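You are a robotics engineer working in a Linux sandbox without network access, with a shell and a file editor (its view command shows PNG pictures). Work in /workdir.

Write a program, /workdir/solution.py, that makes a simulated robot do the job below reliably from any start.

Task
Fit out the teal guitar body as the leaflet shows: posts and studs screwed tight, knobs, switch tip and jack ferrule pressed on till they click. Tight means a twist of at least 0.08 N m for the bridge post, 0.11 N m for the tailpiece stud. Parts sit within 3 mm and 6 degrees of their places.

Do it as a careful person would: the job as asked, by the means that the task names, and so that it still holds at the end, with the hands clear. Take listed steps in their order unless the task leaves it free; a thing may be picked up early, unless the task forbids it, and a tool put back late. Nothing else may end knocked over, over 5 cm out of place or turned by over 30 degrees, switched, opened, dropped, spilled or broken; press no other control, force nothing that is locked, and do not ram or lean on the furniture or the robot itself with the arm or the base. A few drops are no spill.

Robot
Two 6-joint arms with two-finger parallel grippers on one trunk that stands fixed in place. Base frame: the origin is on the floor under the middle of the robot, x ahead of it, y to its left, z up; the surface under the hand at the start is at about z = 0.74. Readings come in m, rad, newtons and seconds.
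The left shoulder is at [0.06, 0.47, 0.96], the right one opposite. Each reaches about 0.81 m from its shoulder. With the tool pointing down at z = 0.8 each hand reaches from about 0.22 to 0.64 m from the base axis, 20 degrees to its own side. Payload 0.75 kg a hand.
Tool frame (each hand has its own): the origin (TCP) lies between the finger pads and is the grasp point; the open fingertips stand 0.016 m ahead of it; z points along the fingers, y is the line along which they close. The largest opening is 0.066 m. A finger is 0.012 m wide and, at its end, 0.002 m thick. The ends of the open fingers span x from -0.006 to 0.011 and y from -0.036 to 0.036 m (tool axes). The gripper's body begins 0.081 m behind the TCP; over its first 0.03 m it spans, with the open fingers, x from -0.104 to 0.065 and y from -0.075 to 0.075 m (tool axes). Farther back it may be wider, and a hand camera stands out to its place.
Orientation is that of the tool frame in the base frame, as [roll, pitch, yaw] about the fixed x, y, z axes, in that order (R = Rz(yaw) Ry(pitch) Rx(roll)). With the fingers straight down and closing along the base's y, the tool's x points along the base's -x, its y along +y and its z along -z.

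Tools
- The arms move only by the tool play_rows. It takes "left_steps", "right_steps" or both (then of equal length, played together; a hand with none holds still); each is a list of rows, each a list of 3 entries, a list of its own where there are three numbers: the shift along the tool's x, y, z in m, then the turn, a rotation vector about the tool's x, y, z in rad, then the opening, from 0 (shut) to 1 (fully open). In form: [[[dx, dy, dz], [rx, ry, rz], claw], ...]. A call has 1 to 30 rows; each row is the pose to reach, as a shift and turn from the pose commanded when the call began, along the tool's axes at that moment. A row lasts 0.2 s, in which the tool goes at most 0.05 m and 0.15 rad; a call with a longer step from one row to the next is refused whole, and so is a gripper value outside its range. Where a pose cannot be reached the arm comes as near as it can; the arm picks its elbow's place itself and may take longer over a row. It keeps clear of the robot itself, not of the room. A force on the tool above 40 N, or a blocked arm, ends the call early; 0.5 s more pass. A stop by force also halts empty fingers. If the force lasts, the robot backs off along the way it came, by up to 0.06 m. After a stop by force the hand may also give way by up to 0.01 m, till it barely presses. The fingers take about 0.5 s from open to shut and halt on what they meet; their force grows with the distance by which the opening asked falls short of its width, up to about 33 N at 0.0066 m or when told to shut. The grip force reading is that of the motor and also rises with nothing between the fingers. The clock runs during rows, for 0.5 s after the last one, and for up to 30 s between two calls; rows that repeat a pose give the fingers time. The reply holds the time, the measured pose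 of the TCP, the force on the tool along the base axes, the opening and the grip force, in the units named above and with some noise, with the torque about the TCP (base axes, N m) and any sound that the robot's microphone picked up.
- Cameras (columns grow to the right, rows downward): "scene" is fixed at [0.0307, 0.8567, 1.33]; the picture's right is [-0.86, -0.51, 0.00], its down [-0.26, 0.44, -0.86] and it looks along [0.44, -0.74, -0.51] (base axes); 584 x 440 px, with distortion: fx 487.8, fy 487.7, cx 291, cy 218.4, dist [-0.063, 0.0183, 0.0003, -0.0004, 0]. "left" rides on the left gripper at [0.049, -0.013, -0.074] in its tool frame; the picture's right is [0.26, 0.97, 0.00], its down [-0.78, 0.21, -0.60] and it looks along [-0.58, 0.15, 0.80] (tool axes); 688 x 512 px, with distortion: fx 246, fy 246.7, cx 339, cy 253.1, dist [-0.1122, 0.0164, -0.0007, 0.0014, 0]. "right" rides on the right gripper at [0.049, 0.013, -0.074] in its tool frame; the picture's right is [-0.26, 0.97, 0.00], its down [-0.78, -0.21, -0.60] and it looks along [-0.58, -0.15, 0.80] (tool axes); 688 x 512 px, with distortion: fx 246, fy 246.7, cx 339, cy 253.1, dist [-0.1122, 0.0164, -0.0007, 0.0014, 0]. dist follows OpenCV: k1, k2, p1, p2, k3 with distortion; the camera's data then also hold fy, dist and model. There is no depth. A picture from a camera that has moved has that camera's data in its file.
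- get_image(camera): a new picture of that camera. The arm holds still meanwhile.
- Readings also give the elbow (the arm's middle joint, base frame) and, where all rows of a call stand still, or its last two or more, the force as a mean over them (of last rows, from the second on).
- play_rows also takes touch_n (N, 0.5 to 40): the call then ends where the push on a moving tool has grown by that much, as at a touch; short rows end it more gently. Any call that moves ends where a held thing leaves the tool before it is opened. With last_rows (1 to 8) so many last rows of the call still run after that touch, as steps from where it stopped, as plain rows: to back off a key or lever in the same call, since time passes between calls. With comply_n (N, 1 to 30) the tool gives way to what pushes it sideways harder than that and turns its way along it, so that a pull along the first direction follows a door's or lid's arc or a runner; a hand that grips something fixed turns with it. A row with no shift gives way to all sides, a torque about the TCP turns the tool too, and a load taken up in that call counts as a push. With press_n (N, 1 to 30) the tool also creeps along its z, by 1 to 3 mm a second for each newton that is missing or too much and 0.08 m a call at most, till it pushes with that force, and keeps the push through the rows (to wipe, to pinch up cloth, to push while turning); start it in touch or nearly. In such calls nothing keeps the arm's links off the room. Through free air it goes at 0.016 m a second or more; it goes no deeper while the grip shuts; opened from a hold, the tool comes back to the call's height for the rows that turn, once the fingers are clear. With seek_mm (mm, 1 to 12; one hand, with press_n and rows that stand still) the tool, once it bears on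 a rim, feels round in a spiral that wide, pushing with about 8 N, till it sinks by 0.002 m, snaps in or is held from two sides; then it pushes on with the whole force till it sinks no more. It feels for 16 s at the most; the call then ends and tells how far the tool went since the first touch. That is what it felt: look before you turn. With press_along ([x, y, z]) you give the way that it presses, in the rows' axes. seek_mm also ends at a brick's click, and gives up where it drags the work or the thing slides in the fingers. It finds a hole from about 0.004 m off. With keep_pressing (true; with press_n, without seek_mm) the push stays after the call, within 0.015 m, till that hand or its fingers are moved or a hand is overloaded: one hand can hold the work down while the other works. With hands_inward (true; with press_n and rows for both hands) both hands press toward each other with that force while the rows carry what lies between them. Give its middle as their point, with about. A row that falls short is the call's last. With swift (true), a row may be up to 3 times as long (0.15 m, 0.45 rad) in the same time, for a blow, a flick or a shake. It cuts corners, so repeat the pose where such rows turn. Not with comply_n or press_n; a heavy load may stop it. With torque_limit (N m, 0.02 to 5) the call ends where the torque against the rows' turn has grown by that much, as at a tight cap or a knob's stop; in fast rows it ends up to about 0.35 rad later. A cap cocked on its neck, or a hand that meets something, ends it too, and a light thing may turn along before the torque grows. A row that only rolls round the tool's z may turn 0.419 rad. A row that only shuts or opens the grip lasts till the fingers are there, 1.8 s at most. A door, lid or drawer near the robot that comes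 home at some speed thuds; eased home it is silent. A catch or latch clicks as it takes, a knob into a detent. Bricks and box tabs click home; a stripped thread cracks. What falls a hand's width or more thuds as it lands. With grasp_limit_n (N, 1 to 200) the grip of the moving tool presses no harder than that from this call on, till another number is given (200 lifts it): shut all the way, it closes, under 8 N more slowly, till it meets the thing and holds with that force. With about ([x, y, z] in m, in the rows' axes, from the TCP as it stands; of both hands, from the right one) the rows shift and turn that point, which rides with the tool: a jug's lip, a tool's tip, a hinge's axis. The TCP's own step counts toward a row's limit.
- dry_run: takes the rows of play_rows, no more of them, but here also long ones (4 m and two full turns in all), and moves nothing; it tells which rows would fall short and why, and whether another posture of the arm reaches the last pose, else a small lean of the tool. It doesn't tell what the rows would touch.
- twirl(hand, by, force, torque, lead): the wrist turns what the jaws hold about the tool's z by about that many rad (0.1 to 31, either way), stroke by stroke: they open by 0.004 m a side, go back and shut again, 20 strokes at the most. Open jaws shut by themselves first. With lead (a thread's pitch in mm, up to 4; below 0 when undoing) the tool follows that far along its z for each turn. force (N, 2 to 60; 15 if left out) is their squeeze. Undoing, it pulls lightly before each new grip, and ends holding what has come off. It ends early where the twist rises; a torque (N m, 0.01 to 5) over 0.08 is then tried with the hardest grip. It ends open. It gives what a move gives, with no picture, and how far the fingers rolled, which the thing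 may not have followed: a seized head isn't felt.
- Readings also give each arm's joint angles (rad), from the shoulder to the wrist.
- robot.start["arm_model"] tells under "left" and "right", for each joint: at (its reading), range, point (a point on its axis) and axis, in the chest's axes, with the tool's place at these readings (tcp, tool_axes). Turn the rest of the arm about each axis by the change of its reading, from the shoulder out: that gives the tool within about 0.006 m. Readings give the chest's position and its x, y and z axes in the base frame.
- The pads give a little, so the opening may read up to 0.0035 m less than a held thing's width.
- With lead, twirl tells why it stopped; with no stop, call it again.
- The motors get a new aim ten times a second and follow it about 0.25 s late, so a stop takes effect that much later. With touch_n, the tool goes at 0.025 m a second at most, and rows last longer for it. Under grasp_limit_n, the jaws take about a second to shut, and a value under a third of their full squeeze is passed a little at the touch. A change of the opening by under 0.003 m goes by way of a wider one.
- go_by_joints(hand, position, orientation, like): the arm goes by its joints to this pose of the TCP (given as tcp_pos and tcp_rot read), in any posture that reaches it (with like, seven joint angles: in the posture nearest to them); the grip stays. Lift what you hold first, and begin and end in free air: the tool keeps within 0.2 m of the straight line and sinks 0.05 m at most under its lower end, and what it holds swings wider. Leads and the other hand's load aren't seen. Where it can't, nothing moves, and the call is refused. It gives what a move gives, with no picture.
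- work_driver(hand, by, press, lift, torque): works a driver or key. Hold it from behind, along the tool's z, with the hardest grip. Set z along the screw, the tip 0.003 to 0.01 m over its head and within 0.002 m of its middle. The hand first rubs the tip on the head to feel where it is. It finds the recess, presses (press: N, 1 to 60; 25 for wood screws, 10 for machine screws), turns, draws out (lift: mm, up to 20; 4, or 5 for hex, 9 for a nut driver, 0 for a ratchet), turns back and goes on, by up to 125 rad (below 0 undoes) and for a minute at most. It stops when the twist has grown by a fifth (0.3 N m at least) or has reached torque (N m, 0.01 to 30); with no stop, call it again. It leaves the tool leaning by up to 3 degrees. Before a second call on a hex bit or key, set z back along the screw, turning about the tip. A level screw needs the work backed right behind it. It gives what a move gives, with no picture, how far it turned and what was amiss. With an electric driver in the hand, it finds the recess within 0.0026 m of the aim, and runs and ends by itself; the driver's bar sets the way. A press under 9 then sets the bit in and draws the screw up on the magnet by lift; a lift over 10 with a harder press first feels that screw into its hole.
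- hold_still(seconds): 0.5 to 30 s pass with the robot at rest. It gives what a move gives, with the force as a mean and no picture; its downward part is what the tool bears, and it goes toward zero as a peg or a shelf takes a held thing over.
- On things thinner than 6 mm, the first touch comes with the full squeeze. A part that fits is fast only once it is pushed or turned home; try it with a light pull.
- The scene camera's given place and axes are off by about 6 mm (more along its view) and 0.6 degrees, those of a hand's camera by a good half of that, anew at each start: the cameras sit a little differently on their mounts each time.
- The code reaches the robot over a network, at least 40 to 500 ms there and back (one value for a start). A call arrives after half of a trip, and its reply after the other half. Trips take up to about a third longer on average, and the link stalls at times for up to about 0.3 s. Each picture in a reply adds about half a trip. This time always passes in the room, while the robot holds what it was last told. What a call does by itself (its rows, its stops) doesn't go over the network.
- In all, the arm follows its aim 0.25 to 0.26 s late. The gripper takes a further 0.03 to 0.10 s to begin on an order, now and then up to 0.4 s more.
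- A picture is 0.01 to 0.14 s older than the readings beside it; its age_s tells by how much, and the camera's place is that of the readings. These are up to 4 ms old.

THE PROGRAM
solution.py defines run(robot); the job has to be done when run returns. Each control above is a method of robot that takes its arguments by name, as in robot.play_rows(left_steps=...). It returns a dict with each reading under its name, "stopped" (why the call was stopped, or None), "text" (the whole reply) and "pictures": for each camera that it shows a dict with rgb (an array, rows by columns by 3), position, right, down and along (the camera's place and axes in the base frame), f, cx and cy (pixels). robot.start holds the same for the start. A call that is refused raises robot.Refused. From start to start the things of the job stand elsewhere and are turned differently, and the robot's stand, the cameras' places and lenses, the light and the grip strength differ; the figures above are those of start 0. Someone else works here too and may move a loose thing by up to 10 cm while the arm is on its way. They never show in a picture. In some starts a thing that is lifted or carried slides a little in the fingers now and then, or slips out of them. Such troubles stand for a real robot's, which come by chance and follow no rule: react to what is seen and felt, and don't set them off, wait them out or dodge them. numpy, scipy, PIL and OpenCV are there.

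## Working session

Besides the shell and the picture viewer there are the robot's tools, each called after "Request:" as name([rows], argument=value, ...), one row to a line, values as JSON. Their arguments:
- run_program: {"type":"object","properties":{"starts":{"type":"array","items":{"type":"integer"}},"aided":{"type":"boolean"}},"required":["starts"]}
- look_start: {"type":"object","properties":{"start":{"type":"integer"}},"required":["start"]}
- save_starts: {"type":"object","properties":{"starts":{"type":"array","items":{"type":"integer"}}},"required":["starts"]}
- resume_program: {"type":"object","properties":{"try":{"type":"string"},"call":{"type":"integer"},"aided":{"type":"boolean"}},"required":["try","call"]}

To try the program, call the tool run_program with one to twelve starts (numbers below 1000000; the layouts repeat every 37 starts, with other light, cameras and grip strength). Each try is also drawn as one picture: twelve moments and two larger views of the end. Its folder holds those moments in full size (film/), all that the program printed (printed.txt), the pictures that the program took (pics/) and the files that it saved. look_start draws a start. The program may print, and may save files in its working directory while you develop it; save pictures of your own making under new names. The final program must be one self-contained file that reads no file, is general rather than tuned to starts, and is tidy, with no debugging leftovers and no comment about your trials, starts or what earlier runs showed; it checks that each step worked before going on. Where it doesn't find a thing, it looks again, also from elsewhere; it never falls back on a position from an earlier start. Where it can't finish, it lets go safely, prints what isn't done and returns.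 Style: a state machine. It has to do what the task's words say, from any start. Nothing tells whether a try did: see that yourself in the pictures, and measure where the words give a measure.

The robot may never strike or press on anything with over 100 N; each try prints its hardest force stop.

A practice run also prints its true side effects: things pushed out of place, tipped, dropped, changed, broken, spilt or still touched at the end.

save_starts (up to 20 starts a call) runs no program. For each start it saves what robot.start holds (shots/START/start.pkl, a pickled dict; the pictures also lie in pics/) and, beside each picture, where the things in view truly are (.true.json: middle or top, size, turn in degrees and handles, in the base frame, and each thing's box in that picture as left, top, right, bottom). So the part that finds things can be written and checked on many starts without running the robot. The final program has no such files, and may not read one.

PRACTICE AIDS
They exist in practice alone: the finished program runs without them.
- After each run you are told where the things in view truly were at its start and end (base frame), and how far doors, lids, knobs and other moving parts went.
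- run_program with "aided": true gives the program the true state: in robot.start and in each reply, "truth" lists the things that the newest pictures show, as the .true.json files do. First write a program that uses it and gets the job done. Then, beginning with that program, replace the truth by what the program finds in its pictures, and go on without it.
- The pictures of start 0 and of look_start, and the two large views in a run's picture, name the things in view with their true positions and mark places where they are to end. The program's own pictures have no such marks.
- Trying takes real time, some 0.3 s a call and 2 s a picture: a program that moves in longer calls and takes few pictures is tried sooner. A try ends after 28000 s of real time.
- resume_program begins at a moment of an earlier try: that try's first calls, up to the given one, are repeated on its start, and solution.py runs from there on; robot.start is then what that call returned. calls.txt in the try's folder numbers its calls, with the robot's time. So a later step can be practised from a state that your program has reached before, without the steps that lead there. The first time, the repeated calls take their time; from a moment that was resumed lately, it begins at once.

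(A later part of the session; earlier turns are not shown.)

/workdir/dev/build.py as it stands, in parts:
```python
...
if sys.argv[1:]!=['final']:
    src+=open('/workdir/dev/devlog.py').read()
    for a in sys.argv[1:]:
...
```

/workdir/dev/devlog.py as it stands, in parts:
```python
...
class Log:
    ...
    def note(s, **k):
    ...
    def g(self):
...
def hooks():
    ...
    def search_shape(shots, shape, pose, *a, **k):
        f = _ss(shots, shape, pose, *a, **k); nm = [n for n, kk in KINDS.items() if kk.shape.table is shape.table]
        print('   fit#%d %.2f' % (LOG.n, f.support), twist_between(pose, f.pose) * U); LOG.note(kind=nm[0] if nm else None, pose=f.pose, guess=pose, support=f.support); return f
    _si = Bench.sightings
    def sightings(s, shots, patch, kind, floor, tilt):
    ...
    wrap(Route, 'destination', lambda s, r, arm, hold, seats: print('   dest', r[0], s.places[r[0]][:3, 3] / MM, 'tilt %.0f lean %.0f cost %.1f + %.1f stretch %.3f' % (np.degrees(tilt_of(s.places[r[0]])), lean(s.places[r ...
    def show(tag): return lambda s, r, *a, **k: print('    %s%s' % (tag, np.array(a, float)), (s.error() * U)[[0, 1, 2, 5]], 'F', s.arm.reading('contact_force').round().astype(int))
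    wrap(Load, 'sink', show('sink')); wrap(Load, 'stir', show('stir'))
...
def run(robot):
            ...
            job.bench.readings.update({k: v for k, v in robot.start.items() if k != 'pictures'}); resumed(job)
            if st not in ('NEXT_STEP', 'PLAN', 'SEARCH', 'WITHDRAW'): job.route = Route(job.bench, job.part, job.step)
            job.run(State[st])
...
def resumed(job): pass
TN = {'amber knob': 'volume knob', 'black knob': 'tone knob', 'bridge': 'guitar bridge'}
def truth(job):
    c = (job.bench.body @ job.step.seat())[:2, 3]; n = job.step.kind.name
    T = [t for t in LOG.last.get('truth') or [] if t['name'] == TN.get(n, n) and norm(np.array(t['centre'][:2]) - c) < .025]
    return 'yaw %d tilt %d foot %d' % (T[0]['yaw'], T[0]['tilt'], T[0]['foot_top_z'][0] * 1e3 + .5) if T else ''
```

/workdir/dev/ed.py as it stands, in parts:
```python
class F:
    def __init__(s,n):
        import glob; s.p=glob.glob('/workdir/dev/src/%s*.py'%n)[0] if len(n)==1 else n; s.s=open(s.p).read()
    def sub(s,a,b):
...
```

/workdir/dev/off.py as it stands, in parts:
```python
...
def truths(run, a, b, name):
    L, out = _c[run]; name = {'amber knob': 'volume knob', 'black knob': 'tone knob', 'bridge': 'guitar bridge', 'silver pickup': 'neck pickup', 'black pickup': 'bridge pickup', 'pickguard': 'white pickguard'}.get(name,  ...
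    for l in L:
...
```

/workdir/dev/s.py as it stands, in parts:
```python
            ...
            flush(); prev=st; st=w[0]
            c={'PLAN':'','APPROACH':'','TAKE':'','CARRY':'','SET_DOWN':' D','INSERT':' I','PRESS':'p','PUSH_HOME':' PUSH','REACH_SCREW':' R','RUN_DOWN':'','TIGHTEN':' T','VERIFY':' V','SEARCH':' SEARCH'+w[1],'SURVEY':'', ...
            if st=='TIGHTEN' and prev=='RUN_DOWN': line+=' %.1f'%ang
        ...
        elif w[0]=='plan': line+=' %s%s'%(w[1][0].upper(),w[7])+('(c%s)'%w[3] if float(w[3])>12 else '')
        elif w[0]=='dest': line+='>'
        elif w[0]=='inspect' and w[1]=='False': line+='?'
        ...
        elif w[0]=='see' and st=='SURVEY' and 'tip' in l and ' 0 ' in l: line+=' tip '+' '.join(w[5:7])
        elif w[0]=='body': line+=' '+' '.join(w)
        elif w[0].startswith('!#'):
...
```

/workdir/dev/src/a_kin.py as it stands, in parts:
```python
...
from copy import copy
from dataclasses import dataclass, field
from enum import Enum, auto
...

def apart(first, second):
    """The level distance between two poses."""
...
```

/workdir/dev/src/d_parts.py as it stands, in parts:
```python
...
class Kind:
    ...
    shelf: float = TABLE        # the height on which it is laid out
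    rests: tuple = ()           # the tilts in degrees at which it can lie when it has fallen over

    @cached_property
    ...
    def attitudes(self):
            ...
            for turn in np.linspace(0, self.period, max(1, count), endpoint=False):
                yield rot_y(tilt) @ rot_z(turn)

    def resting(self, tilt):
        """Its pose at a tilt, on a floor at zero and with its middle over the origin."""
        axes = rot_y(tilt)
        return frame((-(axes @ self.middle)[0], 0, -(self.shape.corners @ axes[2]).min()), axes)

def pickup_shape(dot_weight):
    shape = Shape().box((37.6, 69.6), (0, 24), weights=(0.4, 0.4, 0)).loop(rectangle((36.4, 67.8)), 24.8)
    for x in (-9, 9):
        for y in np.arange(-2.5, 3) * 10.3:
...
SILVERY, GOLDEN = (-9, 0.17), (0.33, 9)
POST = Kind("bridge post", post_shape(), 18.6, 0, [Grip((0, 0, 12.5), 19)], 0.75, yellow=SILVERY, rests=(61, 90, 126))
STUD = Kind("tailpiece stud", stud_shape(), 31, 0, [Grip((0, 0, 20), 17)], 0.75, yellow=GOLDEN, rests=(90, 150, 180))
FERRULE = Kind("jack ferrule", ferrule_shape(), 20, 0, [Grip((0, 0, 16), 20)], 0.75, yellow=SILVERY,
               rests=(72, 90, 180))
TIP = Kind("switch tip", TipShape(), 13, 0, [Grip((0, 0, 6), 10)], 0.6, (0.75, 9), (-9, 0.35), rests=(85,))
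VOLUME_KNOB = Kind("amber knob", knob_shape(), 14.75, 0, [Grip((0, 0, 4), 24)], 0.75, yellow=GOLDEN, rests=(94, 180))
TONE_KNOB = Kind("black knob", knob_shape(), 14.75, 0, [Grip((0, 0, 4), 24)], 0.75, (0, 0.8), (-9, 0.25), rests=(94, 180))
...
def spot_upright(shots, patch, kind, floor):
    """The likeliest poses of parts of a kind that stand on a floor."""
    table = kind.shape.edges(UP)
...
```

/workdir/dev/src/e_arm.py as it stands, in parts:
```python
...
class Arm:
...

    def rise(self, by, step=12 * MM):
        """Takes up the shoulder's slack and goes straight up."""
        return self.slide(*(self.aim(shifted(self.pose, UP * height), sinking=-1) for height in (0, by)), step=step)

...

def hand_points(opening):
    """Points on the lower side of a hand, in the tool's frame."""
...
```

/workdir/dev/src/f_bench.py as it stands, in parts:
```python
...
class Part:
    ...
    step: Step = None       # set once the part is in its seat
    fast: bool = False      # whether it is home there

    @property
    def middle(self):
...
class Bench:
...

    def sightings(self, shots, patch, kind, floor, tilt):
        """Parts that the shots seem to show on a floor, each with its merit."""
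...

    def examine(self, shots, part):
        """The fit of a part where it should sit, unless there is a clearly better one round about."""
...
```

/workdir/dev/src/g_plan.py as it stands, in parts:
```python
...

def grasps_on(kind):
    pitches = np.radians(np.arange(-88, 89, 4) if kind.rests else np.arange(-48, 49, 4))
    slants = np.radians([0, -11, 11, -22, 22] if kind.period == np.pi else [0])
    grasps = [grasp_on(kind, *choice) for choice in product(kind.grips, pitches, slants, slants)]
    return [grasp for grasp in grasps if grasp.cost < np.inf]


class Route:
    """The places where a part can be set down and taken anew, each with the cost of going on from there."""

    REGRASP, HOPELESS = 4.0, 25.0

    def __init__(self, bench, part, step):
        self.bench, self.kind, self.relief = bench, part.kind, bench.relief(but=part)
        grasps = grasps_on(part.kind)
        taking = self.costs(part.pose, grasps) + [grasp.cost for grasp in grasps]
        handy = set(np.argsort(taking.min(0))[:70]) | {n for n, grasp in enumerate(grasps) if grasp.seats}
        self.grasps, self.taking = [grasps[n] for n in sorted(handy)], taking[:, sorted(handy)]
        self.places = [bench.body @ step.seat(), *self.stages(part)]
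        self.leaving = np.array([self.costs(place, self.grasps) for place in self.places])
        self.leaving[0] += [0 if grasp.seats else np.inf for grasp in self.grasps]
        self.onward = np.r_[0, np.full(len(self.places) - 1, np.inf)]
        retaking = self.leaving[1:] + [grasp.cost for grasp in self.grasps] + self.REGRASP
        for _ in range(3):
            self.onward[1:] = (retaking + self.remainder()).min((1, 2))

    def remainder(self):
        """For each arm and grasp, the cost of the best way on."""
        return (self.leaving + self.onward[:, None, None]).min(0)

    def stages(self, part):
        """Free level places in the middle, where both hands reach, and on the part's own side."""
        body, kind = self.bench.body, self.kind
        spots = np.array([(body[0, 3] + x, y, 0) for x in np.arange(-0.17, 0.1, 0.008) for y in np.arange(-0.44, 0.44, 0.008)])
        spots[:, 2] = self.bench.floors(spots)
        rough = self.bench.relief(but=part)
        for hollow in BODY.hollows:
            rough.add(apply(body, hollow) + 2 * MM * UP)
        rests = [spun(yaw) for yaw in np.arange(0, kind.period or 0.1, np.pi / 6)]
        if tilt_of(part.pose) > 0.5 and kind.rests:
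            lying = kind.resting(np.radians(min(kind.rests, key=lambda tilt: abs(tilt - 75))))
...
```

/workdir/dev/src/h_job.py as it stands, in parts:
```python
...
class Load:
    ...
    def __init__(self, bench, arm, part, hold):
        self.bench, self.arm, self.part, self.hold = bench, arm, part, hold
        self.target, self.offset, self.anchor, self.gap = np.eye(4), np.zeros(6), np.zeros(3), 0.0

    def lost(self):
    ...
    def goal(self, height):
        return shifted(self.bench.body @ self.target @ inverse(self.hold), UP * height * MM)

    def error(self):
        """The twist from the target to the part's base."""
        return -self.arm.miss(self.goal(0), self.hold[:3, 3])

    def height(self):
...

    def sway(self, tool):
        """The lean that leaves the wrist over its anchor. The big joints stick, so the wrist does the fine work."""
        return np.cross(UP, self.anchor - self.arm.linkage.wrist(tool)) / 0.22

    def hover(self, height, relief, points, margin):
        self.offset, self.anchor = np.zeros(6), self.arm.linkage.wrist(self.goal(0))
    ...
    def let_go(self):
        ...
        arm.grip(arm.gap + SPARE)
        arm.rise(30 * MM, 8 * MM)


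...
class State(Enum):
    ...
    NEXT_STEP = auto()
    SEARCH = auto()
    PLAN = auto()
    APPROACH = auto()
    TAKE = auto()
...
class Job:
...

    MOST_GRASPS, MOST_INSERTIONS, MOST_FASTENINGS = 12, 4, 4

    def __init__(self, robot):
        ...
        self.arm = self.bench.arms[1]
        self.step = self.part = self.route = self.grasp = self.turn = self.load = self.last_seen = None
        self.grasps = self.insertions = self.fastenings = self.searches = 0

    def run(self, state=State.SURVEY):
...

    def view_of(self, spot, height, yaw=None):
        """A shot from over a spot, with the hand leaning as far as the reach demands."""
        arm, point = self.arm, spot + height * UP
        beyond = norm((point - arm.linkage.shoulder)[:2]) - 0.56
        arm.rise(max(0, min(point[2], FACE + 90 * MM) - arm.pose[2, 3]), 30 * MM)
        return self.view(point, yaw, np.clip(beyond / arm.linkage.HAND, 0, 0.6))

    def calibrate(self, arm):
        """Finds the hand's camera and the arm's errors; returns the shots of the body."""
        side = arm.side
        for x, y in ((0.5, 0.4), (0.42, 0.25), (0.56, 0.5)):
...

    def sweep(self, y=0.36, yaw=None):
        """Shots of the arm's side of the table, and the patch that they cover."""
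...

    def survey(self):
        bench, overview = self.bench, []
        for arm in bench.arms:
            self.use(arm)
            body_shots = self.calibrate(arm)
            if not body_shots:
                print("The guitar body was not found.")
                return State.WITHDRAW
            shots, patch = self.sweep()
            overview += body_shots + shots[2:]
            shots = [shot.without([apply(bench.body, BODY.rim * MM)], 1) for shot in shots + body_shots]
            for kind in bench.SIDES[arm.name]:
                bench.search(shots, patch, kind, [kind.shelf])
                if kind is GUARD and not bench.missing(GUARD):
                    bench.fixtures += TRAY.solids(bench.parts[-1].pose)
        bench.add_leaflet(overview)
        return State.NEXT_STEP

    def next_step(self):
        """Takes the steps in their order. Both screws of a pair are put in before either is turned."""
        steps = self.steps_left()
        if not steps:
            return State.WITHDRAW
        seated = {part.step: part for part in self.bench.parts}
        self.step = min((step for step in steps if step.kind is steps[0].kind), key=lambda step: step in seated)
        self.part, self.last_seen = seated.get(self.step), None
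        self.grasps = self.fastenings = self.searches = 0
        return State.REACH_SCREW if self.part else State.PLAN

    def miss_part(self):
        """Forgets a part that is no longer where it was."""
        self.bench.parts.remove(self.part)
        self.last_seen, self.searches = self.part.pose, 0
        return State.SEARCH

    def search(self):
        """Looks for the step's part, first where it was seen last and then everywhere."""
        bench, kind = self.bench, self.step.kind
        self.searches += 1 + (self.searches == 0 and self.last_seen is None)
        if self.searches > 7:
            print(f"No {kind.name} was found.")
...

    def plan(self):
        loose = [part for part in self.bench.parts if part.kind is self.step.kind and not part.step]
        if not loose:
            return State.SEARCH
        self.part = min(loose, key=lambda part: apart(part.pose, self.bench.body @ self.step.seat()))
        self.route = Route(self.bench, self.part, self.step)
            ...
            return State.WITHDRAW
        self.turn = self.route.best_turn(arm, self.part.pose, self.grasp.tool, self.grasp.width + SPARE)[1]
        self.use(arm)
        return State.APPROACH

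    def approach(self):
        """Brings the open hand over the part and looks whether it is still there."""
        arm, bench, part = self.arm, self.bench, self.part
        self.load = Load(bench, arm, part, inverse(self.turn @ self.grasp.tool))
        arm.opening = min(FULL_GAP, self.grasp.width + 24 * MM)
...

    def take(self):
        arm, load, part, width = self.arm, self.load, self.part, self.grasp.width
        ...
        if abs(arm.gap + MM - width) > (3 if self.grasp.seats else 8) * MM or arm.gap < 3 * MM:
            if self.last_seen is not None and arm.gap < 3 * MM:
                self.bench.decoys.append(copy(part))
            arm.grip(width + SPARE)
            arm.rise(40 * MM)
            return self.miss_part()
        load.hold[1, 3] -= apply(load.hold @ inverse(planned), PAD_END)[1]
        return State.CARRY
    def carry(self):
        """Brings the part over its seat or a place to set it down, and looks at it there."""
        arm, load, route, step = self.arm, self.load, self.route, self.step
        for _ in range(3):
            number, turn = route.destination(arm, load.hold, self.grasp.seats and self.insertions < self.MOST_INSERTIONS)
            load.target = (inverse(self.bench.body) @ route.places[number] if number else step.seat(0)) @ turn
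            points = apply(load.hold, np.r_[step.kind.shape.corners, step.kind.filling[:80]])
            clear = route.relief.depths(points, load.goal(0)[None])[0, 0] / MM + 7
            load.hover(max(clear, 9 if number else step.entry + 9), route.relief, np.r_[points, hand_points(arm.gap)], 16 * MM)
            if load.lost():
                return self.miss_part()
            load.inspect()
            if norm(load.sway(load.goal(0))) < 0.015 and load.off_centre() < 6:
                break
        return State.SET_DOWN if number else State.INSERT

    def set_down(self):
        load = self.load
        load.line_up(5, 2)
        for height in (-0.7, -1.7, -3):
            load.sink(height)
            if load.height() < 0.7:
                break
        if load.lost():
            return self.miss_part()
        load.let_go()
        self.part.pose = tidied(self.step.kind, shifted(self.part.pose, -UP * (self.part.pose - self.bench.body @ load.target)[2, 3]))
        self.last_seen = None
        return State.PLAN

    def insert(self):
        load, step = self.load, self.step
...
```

```bash
cd /workdir/dev && cat > /tmp/e.py <<'EOF'
import sys; sys.path.insert(0,'/workdir/dev')
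from ed import F
with F('a') as f: f.sub('''def apart(first''','''def lean_of(tools):
    return np.arccos(np.clip(-tools[..., 2, 2], -1, 1))


def apart(first''')
with F('d') as f:
    f.sub('''    rests: tuple = ()           # the tilts in degrees at which it can lie when it has fallen over
''','''    waist: float = None         # the height in mm at which it is gripped when it has fallen over, if not half way up
''')
    f.cut('    def resting(self, tilt):','\n\ndef pickup_shape','')
    f.sub('rot_z(turn)\n\n\n\ndef','rot_z(turn)\n\n\ndef')
    f.sub(', rests=(61, 90, 126))',')').sub(', rests=(90, 150, 180))',', waist=23.5)').sub(''',
               rests=(72, 90, 180))''',', waist=15.5)').sub(', rests=(85,))',')').sub(', rests=(94, 180))',')')
    f.sub('''    """The likeliest poses of parts of a kind that stand on a floor."""''','''    """The likeliest poses of parts of a kind that stand upright on a floor."""''')
with F('e') as f:
    f.sub('''    def rise(self, by, step=12 * MM):
        """Takes up the shoulder's slack and goes straight up."""
        return self.slide(*(self.aim(shifted(self.pose, UP * height), sinking=-1) for height in (0, by)), step=step)''','''    def rise(self, by, step=12 * MM, way=UP):
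        """Takes up the shoulder's slack and goes up."""
        return self.slide(*(self.aim(shifted(self.pose, way * height), sinking=-1) for height in (0, by)), step=step)''')
    f.sub('''def hand_points(opening):''','''def way_out(tool):
    """The steepest way up that keeps a part midway between the fingers, for a unit of height."""
    closing = tool[:3, 1]
    return (UP - closing * closing[2]) / max(0.3, 1 - closing[2] ** 2)


def hand_points(opening):''')
with F('f') as f:
    f.sub('''    fast: bool = False      # whether it is home there
''','''    fast: bool = False      # whether it is home there
    sure: bool = False      # whether its loose pose was made out from several sides
''')
    f.cut('    def sightings(self','    def examine(self','''    def doubt(self, shots, kind, pose, relief):
        """What speaks against a part at a pose: a wrong colour, and something else in its room."""
        return 2 * colour_misfit(shots, kind, pose) + 3 * relief.buries(apply(pose, kind.filling) + 2 * MM * UP)

    def unexplained(self, shots, fixtures):
        """The shots without what is known already."""
        known = [*apply(self.body, np.array(BODY.walls)), *BODY.solids(self.body), *self.solids(), *fixtures]
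        return [shot.without(known, 1) for shot in shots]

    def gather(self, shots, patch, kind):
        """Adds the parts of a kind that clearly stand where such parts are laid out."""
        relief, sightings = self.relief(), []
        shots = self.unexplained(shots, self.fixtures if kind.shelf == TABLE else [])
        for guess in spot_upright(shots, patch, kind, kind.shelf):
            fit = fit_shape(shots, kind.shape, guess, looseness((3, 3, 1), (0.3, 0.3, 3)), (3, 2, 1.5))
            merit = fit.support / kind.support - self.doubt(shots, kind, fit.pose, relief)
            if merit > 0.65 and fit.evidence > 3:
                sightings.append((merit, Part(kind, tidied(kind, fit.pose))))
        for _, part in sorted(sightings, key=lambda sighting: -sighting[0]):
            if self.missing(kind) and all(apart(part.pose, other.pose) > 15 * MM for other in self.parts):
                self.parts.append(part)

    def weigh(self, shots, kind, guesses):
        """The credible fits of a part that may lie anyhow, best first."""
        relief, shape, fits = self.relief(), kind.shape.evened(), []
        for guess in guesses:
            fit = fit_shape(shots, shape, guess, looseness((4, 4, 6), 10), (8, 5, 3, 2, 1.5), apply(guess, kind.middle))
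            doubt = self.doubt(shots, kind, fit.pose, relief) + 0.2 * tilt_of(fit.pose)
            known = any(decoy.kind is kind and norm(decoy.middle - apply(fit.pose, kind.middle)) < 4 * MM
                        and decoy.pose[:3, 2] @ fit.pose[:3, 2] > 0.9 for decoy in self.decoys)
            if fit.support > 0.42 + 0.06 * doubt and fit.evidence > 4 + 2 * doubt and not known:
                fits.append((fit.evidence / (2 + doubt), fit))
        return [fit for _, fit in sorted(fits, key=lambda pair: -pair[0])]

    def suspects(self, shots, patch, kind):
        """Fits of a part that may lie anywhere, even on other things."""
        guesses, relief = [], self.relief()
        for some in (self.unexplained(shots, self.fixtures), shots):
            guesses += spot_fallen(some, kind, relief)[:70]
            guesses += [pose for floor in {TABLE, FACE, kind.shelf} for pose in spot_upright(some, patch, kind, floor)]
            fits = self.weigh(shots, kind, guesses)
            if fits and fits[0].support > 0.8 * kind.support:
                break
        return fits

    def confirm(self, shot, part):
        """Corrects a loose part's pose by a close shot; tells whether it is there."""
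        kind, lying = part.kind, tilt_of(part.pose) > 0.1
        prior = looseness((3, 3, 1), 1.5 if lying else (0.3, 0.3, 2))
        shape = kind.shape.evened() if lying else kind.shape
        fit = search_shape([shot], shape, part.pose, prior, 0.85 * kind.support, 20, part.middle)
        there = fit.support > (0.5 if part.sure else 0.75) * kind.support
        if there:
            part.pose = tidied(kind, fit.pose)
        return there

''')
with F('g') as f:
    f.cut('def grasps_on(kind):',None,'''def grasps_on(kind):
    slants = np.radians([0, -11, 11, -22, 22] if kind.period == np.pi else [0])
    choices = product(kind.grips, np.radians(np.arange(-48, 49, 4)), slants, slants)
    return [grasp for grasp in (grasp_on(kind, *choice) for choice in choices) if grasp.cost < np.inf]


def rescue_grasps(kind):
    """Grasps from all sides, for a part that has fallen over."""
    sides = [0, np.pi / 2] if kind.period == np.pi else [0]
    for grip, side, pitch in product(kind.grips, sides, np.radians(np.arange(0, 360, 8))):
        pinch = np.array([*grip.point[:2], kind.waist or kind.middle[2] / MM]) * MM
        axes = rot_z(grip.heading) @ rot_x(side) @ rot_y(pitch) @ DOWN
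        for depth, cost in ((4, 1), (1.5, 4)):
            tool = frame(pinch, axes) @ frame((-FINGER_OFFSET, 0, depth * MM - FINGERTIP))
            yield Grasp(tool, kind.height if side else grip.width * MM, cost + grip.cost, False)


def release(kind, tool, width):
    """The pose on a floor, as upright as the hand allows, in which a part is let go."""
    axis = np.cross(UP, tool[:3, 2])
    axes = rot(axis / (norm(axis) + 1e-9) * max(0, lean_of(tool) - np.pi / 4))
    lowest = min((kind.shape.corners @ axes[2]).min(), (apply(tool, hand_points(width + SPARE)) @ axes[2]).min())
    return frame(-axes @ kind.middle * (1, 1, 0) - lowest * UP, axes) if lean_of(tool) > np.pi / 4 else np.eye(4)


class Route:
    """The places where a part can be set down and taken anew, each with the cost of going on from there."""

    REGRASP, HOPELESS = 4.0, 25.0
    # Where to set a part down, on which floor, how many spots to try, and the costs of standing or toppling it there.
    STAGES = [((0.37, 0), FACE, 3, 0, 25), ((0.37, 0), TABLE, 2, 3, 25),
              ((0.42, 0.36), TABLE, 2, 1, 0), ((0.42, -0.33), TABLE, 2, 1, 0)]

    def __init__(self, bench, part, step):
        self.bench, self.kind, self.relief = bench, part.kind, bench.relief(but=part)
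        self.seat, self.stages = bench.body @ step.seat(), list(self.find_stages(part))
        grasps = grasps_on(part.kind)
        seating = [grasp for grasp in grasps if grasp.seats]
        at_seat = self.costs(self.seat, seating)
        at_stages = np.array([self.costs(place, seating) for place, _, _ in self.stages])
        retaking = at_stages + [grasp.cost for grasp in seating] + self.REGRASP
        self.onward = np.full(len(self.stages), np.inf)
        for _ in range(3):
            remainder = np.minimum(at_seat, (at_stages + self.onward[:, None, None]).min(0))
            self.onward = (retaking + remainder).min((1, 2)) + [cost for _, cost, _ in self.stages]
        self.start, self.grasps = part.pose, grasps + list(rescue_grasps(part.kind)) * bool(tilt_of(part.pose) > 0.1)

    def find_stages(self, part):
        """Free level places: in the middle, where both hands reach, and roomy ones at the sides."""
        body, kind = self.bench.body, self.kind
        spots = np.array(list(product(body[0, 3] + np.arange(-0.17, 0.1, 0.008), np.arange(-0.46, 0.46, 0.008), [0])))
        spots[:, 2] = self.bench.floors(spots)
        rough = self.bench.relief(but=part)
        for hollow in BODY.hollows:
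            rough.add(apply(body, hollow) + 2 * MM * UP)
        footprint = np.r_[kind.filling[:60], np.concatenate(list(kind.shape.solids(np.eye(4))))] * (1, 1, 0)
        yaws = np.arange(0, kind.period or 0.1, np.pi / 6)
        for yaw, (anchor, floor, count, *costs) in product(yaws, self.STAGES):
            poses = np.array([frame(spot, rot_z(yaw)) for spot in spots[spots[:, 2] == floor]])
            poses = poses[rough.depths(footprint, poses)[:, 2] < 0.7 * MM]
            crowding = sum(rough.overlap(around(kind.radius + room, 24), poses) > MM for room in (0, 0.012, 0.024))
            near = poses[np.argsort(norm((poses[:, :2, 3] - anchor) * (0.6, 1), axis=1) + 0.1 * abs(anchor[1]) * crowding)]
            for _ in range(count if kind.period else 2 * count):
                yield from ((pose, *costs) for pose in near[:1])
                near = near[norm(near[:, :2, 3] - near[:1, :2, 3], axis=1) > 30 * MM]

    def ease(self, arm, tools, opening):
        """The cost of each of an array of tool poses."""
        costs = np.where(lean_of(tools) < 0.95, arm.strain(tools) + 6 * lean_of(tools) ** 2, np.inf)
        if not self.kind.period:
            costs[abs(tools[..., 2, 1]) > 0.2] = np.inf
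        fine = costs < np.inf
        if fine.any():
            costs[fine] += self.relief.cost(hand_points(opening), tools[fine])
        return costs

    def costs(self, pose, grasps):
        """For each arm and grasp, the cost of holding the part at a pose."""
        tools = pose @ self.kind.turns[:, None] @ np.array([grasp.tool for grasp in grasps])
        widths, costs = np.array([grasp.width for grasp in grasps]), np.zeros((2, len(grasps)))
        for (n, arm), width in product(enumerate(self.bench.arms), set(widths)):
            costs[n, widths == width] = self.ease(arm, tools[:, widths == width], width + SPARE).min(0)
        return costs

    def ways_on(self, grasps):
        """For the seat and each stage, for each arm and each grasp, the cost of the whole way by that place."""
        releases = [release(self.kind, grasp.tool, grasp.width) for grasp in grasps]
        tilts = np.array([tilt_of(pose) for pose in releases])
        released = [replace(grasp, tool=pose @ grasp.tool) for grasp, pose in zip(grasps, releases)]
        return np.array([self.costs(self.seat, grasps) + [0 if grasp.seats else np.inf for grasp in grasps]]
                        + [self.costs(place, released) + onward + 12 * tilts + (toppling + self.REGRASP) * (tilts > 0.1)
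                           for (place, _, toppling), onward in zip(self.stages, self.onward)])

    def best_turn(self, arm, pose, tool, opening):
        """The turn to the easiest among the part's equal poses."""
        return self.kind.turns[self.ease(arm, pose @ self.kind.turns @ tool, opening).argmin()]

    def first_grasp(self):
        """The arm and the grasp to begin with, and the cost of the whole way."""
        taking = self.costs(self.start, self.grasps) + [grasp.cost for grasp in self.grasps]
        order = np.argsort(taking.min(0))
        handy = [n for rank, n in enumerate(order) if rank < 120 or self.grasps[n].seats]
        costs = taking[:, handy] + self.ways_on([self.grasps[n] for n in handy]).min(0)
        arm, best = np.unravel_index(costs.argmin(), costs.shape)
        return self.bench.arms[arm], self.grasps[handy[best]], costs.min()

    def destination(self, arm, hold, seats):
        """The best pose to which to bring the part as it is held, and whether that is its seat."""
        tool = inverse(hold)
        best = self.ways_on([Grasp(tool, arm.gap, 0, seats)])[:, self.bench.arms.index(arm), 0]
        if seats and best[0] <= best.min() + 1:
            return self.seat @ self.best_turn(arm, self.seat, tool, arm.gap + SPARE), True
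        place, pose = self.stages[best[1:].argmin()][0], release(self.kind, tool, arm.gap)
        return place @ self.best_turn(arm, place, pose @ tool, arm.gap + SPARE) @ pose, False
''')
with F('a') as f: f.sub('import dataclass, field','import dataclass, field, replace')
with F('h') as f:
    f.sub('''        self.target, self.offset, self.anchor, self.gap = np.eye(4), np.zeros(6), np.zeros(3), 0.0
''','''        self.target, self.way = np.eye(4), UP
        self.offset, self.anchor, self.gap = np.zeros(6), np.zeros(3), 0.0
''')
    f.sub('inverse(self.hold), UP * height * MM)','inverse(self.hold), self.way * height * MM)')
    f.sub('''        """The twist from the target to the part's base."""
        return -self.arm.miss(self.goal(0), self.hold[:3, 3])
''','''        """The twist from the target to the part's base, with the level shift taken from the way down."""
        twist = -self.arm.miss(self.goal(0), self.hold[:3, 3])
        twist[:2] -= self.way[:2] * twist[2]
        return twist
''')
    f.sub('''    def sway(self, tool):
        """The lean that leaves the wrist over its anchor. The big joints stick, so the wrist does the fine work."""
        return np.cross(UP, self.anchor - self.arm.linkage.wrist(tool)) / 0.22
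''','''    def sway(self, tool):
        """The lean that leaves the wrist over its anchor. The big joints stick, so the wrist does the fine work."""
        shift = self.anchor - self.arm.linkage.wrist(tool)
        return np.cross(UP, shift - self.way * shift[2]) / 0.22
''')
    f.sub('''        arm.rise(30 * MM, 8 * MM)
''','''        arm.rise(30 * MM, 8 * MM, way_out(arm.pose))
''')
    f.sub('''    SEARCH = auto()
''','''    SEARCH = auto()
    SCRUTINISE = auto()
''')
    f.sub('''        self.step = self.part = self.route = self.grasp = self.turn = self.load = self.last_seen = None
        self.grasps = self.insertions = self.fastenings = self.searches = 0
''','''        self.step = self.part = self.route = self.grasp = self.load = None
        self.areas, self.suspects = [], []
        self.grasps = self.insertions = self.fastenings = 0
''')
    f.sub('''    MOST_GRASPS, MOST_INSERTIONS, MOST_FASTENINGS = 12, 4, 4
''','''    MOST_GRASPS, MOST_INSERTIONS, MOST_FASTENINGS = 16, 4, 4
    AREAS = np.array(list(product((0.32, 0.46, 0.6), (-0.47, -0.24, 0, 0.26, 0.52))))
''')
    f.cut('    def view_of(self','    def calibrate(self','''    def view_of(self, spot, height, yaw=None):
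        """A shot from over a spot and clear of everything, with the hand leaning as far as the reach demands."""
        arm, point = self.arm, spot + height * UP
        lean = np.clip((norm((point - arm.linkage.shoulder)[:2]) - 0.56) / arm.linkage.HAND, 0, 0.7)
        overlap = self.bench.relief().overlap(hand_points(arm.opening), arm.over(point, yaw, lean)[None])[0]
        point = point + UP * max(0, overlap + 15 * MM)
        arm.rise(max(0, min(point[2], FACE + 90 * MM) - arm.pose[2, 3]), 30 * MM)
        return self.view(point, yaw, lean)

''')
    f.cut('    def sweep(self','    def plan(self','''    def survey(self):
        """Each arm in turn finds the body, and then the parts on its side."""
        bench, overview = self.bench, []
        for arm in bench.arms:
            self.use(arm)
            body_shots = self.calibrate(arm)
            if not body_shots:
                print("The guitar body was not found.")
                return State.WITHDRAW
            shots = [self.view((x, 0.36 * arm.side, 0.94), lean=lean)
                     for x, lean in ((0.32, 0), (0.44, 0), (0.56, 0), (0.65, 0.35))]
            overview += body_shots + shots[2:]
            shots = [shot.without([apply(bench.body, BODY.rim * MM)], 1) for shot in shots + body_shots]
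            patch = Patch((0.22, min(0, 0.66 * arm.side)), (0.82, max(0.05, 0.72 * arm.side)))
            for kind in bench.SIDES[arm.name]:
                bench.gather(shots, patch, kind)
                if kind is GUARD and not bench.missing(GUARD):
                    bench.fixtures += TRAY.solids(bench.parts[-1].pose)
        bench.add_leaflet(overview)
        return State.NEXT_STEP

    def next_step(self):
        """Takes the steps in their order. Both screws of a pair are put in before either is turned."""
        steps = self.steps_left()
        if not steps:
            return State.WITHDRAW
        seated = {part.step: part for part in self.bench.parts}
        self.step = min((step for step in steps if step.kind is steps[0].kind), key=lambda step: step in seated)
        self.part, self.grasps, self.fastenings = seated.get(self.step), 0, 0
        return State.REACH_SCREW if self.part else State.PLAN

    def search_from(self, spot):
        self.areas = [spot, *sorted(self.AREAS, key=lambda area: norm(area - spot))]
        return State.SEARCH

    def miss_part(self):
        """Forgets a part that is not, or may not be, as it was."""
        self.bench.parts.remove(self.part)
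        return self.search_from(self.part.middle[:2])

    def get_over(self, spot):
        """Opens and lifts the hand, and changes to the other one if the spot is on its side."""
        self.arm.opening = FULL_GAP
        self.arm.rise(max(0, FACE + 90 * MM - self.arm.pose[2, 3]), 30 * MM)
        if spot[1] * self.arm.side < -0.03:
            self.use(self.bench.arms[int(spot[1] < 0)])
            self.arm.grip(FULL_GAP)

    def search(self):
        """Looks for the step's part in the next area."""
        if not self.areas:
            print(f"No {self.step.kind.name} was found.")
            return State.WITHDRAW
        spot = self.areas.pop(0)
        self.get_over(spot)
        shots = [self.view_of((np.clip(spot[0], 0.3, 0.6) + dx, spot[1] + dy, TABLE), 0.18)
                 for dx, dy in ((-0.01, -0.05), (-0.02, 0.05), (0.07, 0.05), (0.08, -0.05))]
        self.suspects = self.bench.suspects(shots, Patch(spot - 0.18, spot + 0.18), self.step.kind)
        return State.SCRUTINISE if self.suspects else State.SEARCH

    def scrutinise(self):
        """Looks at the likeliest suspect from close by and from three sides, to tell which way up it lies."""
        bench, kind = self.bench, self.step.kind
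        part = Part(kind, tidied(kind, self.suspects[0].pose), sure=True)
        near = [norm(apply(fit.pose, kind.middle) - part.middle) < kind.radius + 10 * MM for fit in self.suspects]
        guesses = [fit.pose for fit, close in zip(self.suspects, near) if close][:25]
        guesses += [part.pose @ twisted(np.eye(4), np.eye(6)[4] * np.radians(turn), kind.middle) for turn in range(0, 360, 30)]
        self.suspects = [fit for fit, close in zip(self.suspects, near) if not close][:10]
        bench.parts.append(part)
        self.get_over(part.middle)
        shots = [self.view_of(part.middle, height, yaw) for height, yaw in ((0.11, None), (0.06, -1.3), (0.06, 1.3))]
        bench.parts.remove(part)
        fits = bench.weigh(shots, kind, guesses)
        if not fits or fits[0].evidence < 8:
            return State.SCRUTINISE if self.suspects else State.SEARCH
        bench.parts.append(replace(part, pose=tidied(kind, fits[0].pose)))
        return State.PLAN

''')
    f.sub('''        if not loose:
            return State.SEARCH
''','''        if not loose:
            return self.search_from(np.array([0.46, 0.4 if self.step.kind in Bench.SIDES["left"] else -0.35]))
''')
    f.sub('''        self.turn = self.route.best_turn(arm, self.part.pose, self.grasp.tool, self.grasp.width + SPARE)[1]
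''','''        turn = self.route.best_turn(arm, self.part.pose, self.grasp.tool, self.grasp.width + SPARE)
        self.load = Load(self.bench, arm, self.part, inverse(turn @ self.grasp.tool))
''')
    f.cut('        arm, bench, part = self.arm, self.bench, self.part\n        self.load = Load','    def take(self','''        self.arm.opening = min(FULL_GAP, self.grasp.width + 24 * MM)
        self.hover_over_part()
        return State.TAKE if self.bench.confirm(self.bench.look(self.arm), self.part) else self.miss_part()

    def hover_over_part(self):
        load, part = self.load, self.part
        load.target = inverse(self.bench.body) @ part.pose
        load.way = way_out(load.goal(0))
        clearance = part.top - apply(load.goal(0), hand_points(self.arm.opening))[:, 2].min()
        load.hover(clearance / MM + 16, self.bench.relief(), hand_points(self.arm.opening), 22 * MM)

''')
    f.sub('''            if self.last_seen is not None and arm.gap < 3 * MM:
''','''            if part.sure and self.grasps > 2:
''')
    f.sub('''            arm.rise(40 * MM)
            return self.miss_part()
''','''            arm.rise(40 * MM, way=load.way)
            return self.miss_part()
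        load.way, part.sure = UP, False
''')
    f.cut('        arm, load, route, step = self.arm, self.load, self.route, self.step','    def insert(self','''        arm, load, route, step = self.arm, self.load, self.route, self.step
        for _ in range(3):
            start = arm.pose
            pose, seating = route.destination(arm, load.hold, self.grasp.seats and self.insertions < self.MOST_INSERTIONS)
            load.target = step.seat(0) @ inverse(route.seat) @ pose if seating else inverse(self.bench.body) @ pose
            points = apply(load.hold, np.r_[step.kind.shape.corners, step.kind.filling[:80]])
            clear = route.relief.depths(points, load.goal(0)[None])[0, 0] / MM + 7
            load.hover(max(clear, 9 + seating * step.entry), route.relief, np.r_[points, hand_points(arm.gap)], 16 * MM)
            if load.lost():
                back = (start - arm.pose)[:3, 3]
                self.part.pose = shifted(self.part.pose, back * min(1, 0.08 / (norm(back) + MM)))
                return self.miss_part()
            load.inspect()
            if norm(load.sway(load.goal(0))) < 0.015 and load.off_centre() < 6:
                break
        return State.INSERT if seating else State.SET_DOWN

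    def set_down(self):
        """Sets the part down for a new grip. One that can't be held upright is left to topple."""
        load, part = self.load, self.part
        load.line_up(5, 2)
        for height in (-0.7, -1.7, -3):
            load.sink(height)
            if load.height() < 0.7:
                break
        height = load.height()
        load.let_go()
        part.pose = shifted(part.pose, -UP * height * MM)
        return State.PLAN if tilt_of(part.pose) < 0.1 else self.miss_part()

''')
with F('devlog.py') as f:
    f.cut('    _si = Bench.sightings','    def show(tag)','''    wrap(Bench, 'gather', lambda s, r, shots, patch, kind: s.missing(kind) and print('   missing', kind.name))
    def weighed(s, r, shots, kind, guesses):
        D = []
        for f in r:
            if all(norm(apply(f.pose, kind.middle) - apply(g.pose, kind.middle)) > .01 or f.pose[:3, 2] @ g.pose[:3, 2] < .9 for g in D): D.append(f)
        print('   weigh#%d' % LOG.n, ' '.join('e%.0f/%.2f(%d,%d,%d)t%d' % (f.evidence, f.support, *(apply(f.pose, kind.middle) / MM), np.degrees(tilt_of(f.pose))) for f in D[:3]), truth(JOB, r and apply(r[0].pose, kind.middle)[:2].tolist()))
        if r: LOG.note(kind=kind.name, pose=r[0].pose, support=r[0].support)
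    wrap(Bench, 'weigh', weighed)
    wrap(Route, 'first_grasp', lambda s, r: print('   plan', r[0].name, 'cost %.1f gcost %.1f lean %.0f seats %d' % (r[2], r[1].cost, lean(r[1].tool), r[1].seats), apply(r[1].tool, PAD_END) / MM, 'places', len(s.stages), 'width %.0f' % (r[1].width / MM)))
    wrap(Route, 'destination', lambda s, r, arm, hold, seats: print('   dest', int(r[1]), r[0][:3, 3] / MM, 'tilt %.0f lean %.0f cost %.1f stretch %.3f' % (np.degrees(tilt_of(r[0])), lean(r[0] @ inverse(hold)), s.ease(arm, (r[0] @ inverse(hold))[None], arm.gap + SPARE)[0], arm.linkage.stretch(r[0] @ inverse(hold)))))
''')
    f.sub("def truth(job):\n    c = (job.bench.body @ job.step.seat())[:2, 3]","def truth(job, c=None):\n    c = c or (job.bench.body @ job.step.seat())[:2, 3]")
    f.sub("T = [t for t in LOG.last.get('truth') or []","T = [t for l in LOG.L[:-4:-1] for t in l['reply'].get('truth') or []")
    f.sub("'bridge': 'guitar bridge'}","'bridge': 'guitar bridge', 'silver pickup': 'neck pickup', 'black pickup': 'bridge pickup', 'pickguard': 'white pickguard'}")
    f.sub("('NEXT_STEP', 'PLAN', 'SEARCH', 'WITHDRAW')","('NEXT_STEP', 'PLAN', 'SEARCH', 'SCRUTINISE', 'WITHDRAW')")
    f.sub("if kk.shape.table is shape.table]","if kk.shape.corners is shape.corners]")
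with F('s.py') as f:
    f.sub("'SURVEY':''","'SURVEY':'','SCRUTINISE':' SC'")
    f.sub("        elif w[0]=='body'","        elif w[0]=='missing': line+=' -'+w[-1]\n        elif w[0].startswith('weigh') and st=='SCRUTINISE': line+=':'+(re.sub(r'\\(.*\\)','',w[1]) if len(w)>1 else 'no')+(('=t'+w[w.index('tilt')+1]) if 'tilt' in w else '')\n        elif w[0]=='body'")
    f.sub("line+='>'","line+='>' if w[1]=='1' else ('f' if ' 78' in l.split(']')[0][-8:] else 't')+(w[w.index('tilt')+1] if w[w.index('tilt')+1]!='0' else '')")
EOF
python3 /tmp/e.py; cat > t5.py <<'EOF'
from off import *
def show(B,part,step):
    t=time.time(); r=Route(B,part,step); arm,g,c=r.first_grasp(); arm.readings[arm.name+'_finger_gap']=g.width
    turn=r.best_turn(arm,part.pose,g.tool,g.width+SPARE); p,s=r.destination(arm,inverse(turn@g.tool),g.seats)
    print('%s t%d: %s c%.1f rel %d lean %d w%d ->'%(part.kind.name,np.degrees(tilt_of(part.pose)),arm.name,c,np.degrees(lean_of(g.tool)),np.degrees(lean_of(part.pose@turn@g.tool)),g.width*1e3),s,(p[:3,3]*1e3).astype(int),'t%d lean %d %.0fs'%(np.degrees(tilt_of(p)),np.degrees(lean_of(p@turn@g.tool)),time.time()-t))
j=job_at('018_start6',34); B=j.bench
for p in B.parts:
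    if p.kind is POST: show(B,p,LEAFLET[0])
j=job_at('018_start2',551); B=j.bench
p=[p for p in B.parts if p.kind is SILVER_PICKUP][0]; show(B,p,LEAFLET[7])
for ax in (rot_x(1.57),rot_y(1.57),rot_x(3.14)):
    p.pose=frame((.49,-.2,0),ax); p.pose=shifted(p.pose,UP*(TABLE-apply(p.pose,p.kind.shape.corners)[:,2].min())); show(B,p,LEAFLET[7])
p.pose=frame((.332,.059,.776),rot_z(np.radians(76))@rot_x(-np.radians(60)))@frame(-p.kind.middle); show(B,p,LEAFLET[7])
j=job_at('018_start2',468); B=j.bench
for k,n in ((BRIDGE,5),(TONE_KNOB,14),(TIP,13),(FERRULE,11),(GUARD,10)):
  p=[p for p in B.parts if p.kind is k][0]; at=p.pose[:3,3].copy()
  for ax in (rot_y(0),rot_y(1.57),rot_y(2.9)):
    p.pose=frame(at,ax); p.pose=shifted(p.pose,UP*(at[2]-apply(p.pose,p.kind.shape.corners)[:,2].min())); show(B,p,LEAFLET[n])
EOF
python3 t5.py
```

```text
bridge post t0: right c4.3 rel 4 lean 4 w19 -> False [382 -27 785] t0 lean 4 1s
bridge post t127: right c39.6 rel 144 lean 16 w19 -> False [ 510 -378  752] t98 lean 45 1s
silver pickup t0: right c4.4 rel 24 lean 24 w38 -> True [461  49 769] t0 lean 24 2s
silver pickup t89: right c7.7 rel 48 lean 41 w38 -> True [461  49 769] t0 lean 48 2s
silver pickup t89: right c27.6 rel 90 lean 0 w25 -> False [ 428 -339  753] t44 lean 45 2s
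silver pickup t179: right c40.4 rel 128 lean 51 w38 -> False [ 402 -325  774] t82 lean 45 2s
silver pickup t59: left c3.6 rel 27 lean 31 w38 -> True [461  49 769] t0 lean 27 2s
bridge t0: right c4.3 rel 0 lean 0 w14 -> False [367  -3 785] t0 lean 0 3s
bridge t89: right c27.6 rel 90 lean 0 w13 -> False [ 426 -335  748] t44 lean 45 3s
bridge t166: right c41.9 rel 144 lean 38 w14 -> False [ 423 -338  786] t98 lean 45 4s
black knob t0: left c0.0 rel 0 lean 0 w24 -> True [370 265 787] t0 lean 0 1s
black knob t89: left c18.8 rel 55 lean 33 w24 -> False [391 389 742] t10 lean 45 2s
black knob t166: left c35.0 rel 136 lean 30 w24 -> False [393 395 752] t90 lean 45 2s
switch tip t0: left c3.1 rel 24 lean 24 w10 -> True [546   1 790] t0 lean 24 1s
switch tip t89: left c26.7 rel 87 lean 1 w10 -> False [399 402 742] t42 lean 45 2s
switch tip t166: left c41.0 rel 152 lean 20 w10 -> False [333 396 762] t106 lean 45 2s
jack ferrule t0: left c0.1 rel 4 lean 4 w20 -> True [404 320 773] t0 lean 4 1s
jack ferrule t89: left c18.8 rel 55 lean 33 w20 -> False [408 389 741] t10 lean 45 2s
jack ferrule t166: left c34.3 rel 127 lean 38 w20 -> False [407 397 748] t82 lean 45 2s
pickguard t0: left c0.1 rel 0 lean 0 w39 -> True [388  80 784] t0 lean 0 5s
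pickguard t89: left c20.7 rel 72 lean 17 w39 -> False [287  68 774] t26 lean 45 4s
pickguard t166: left c35.9 rel 144 lean 22 w39 -> False [287  69 816] t98 lean 45 3s
```

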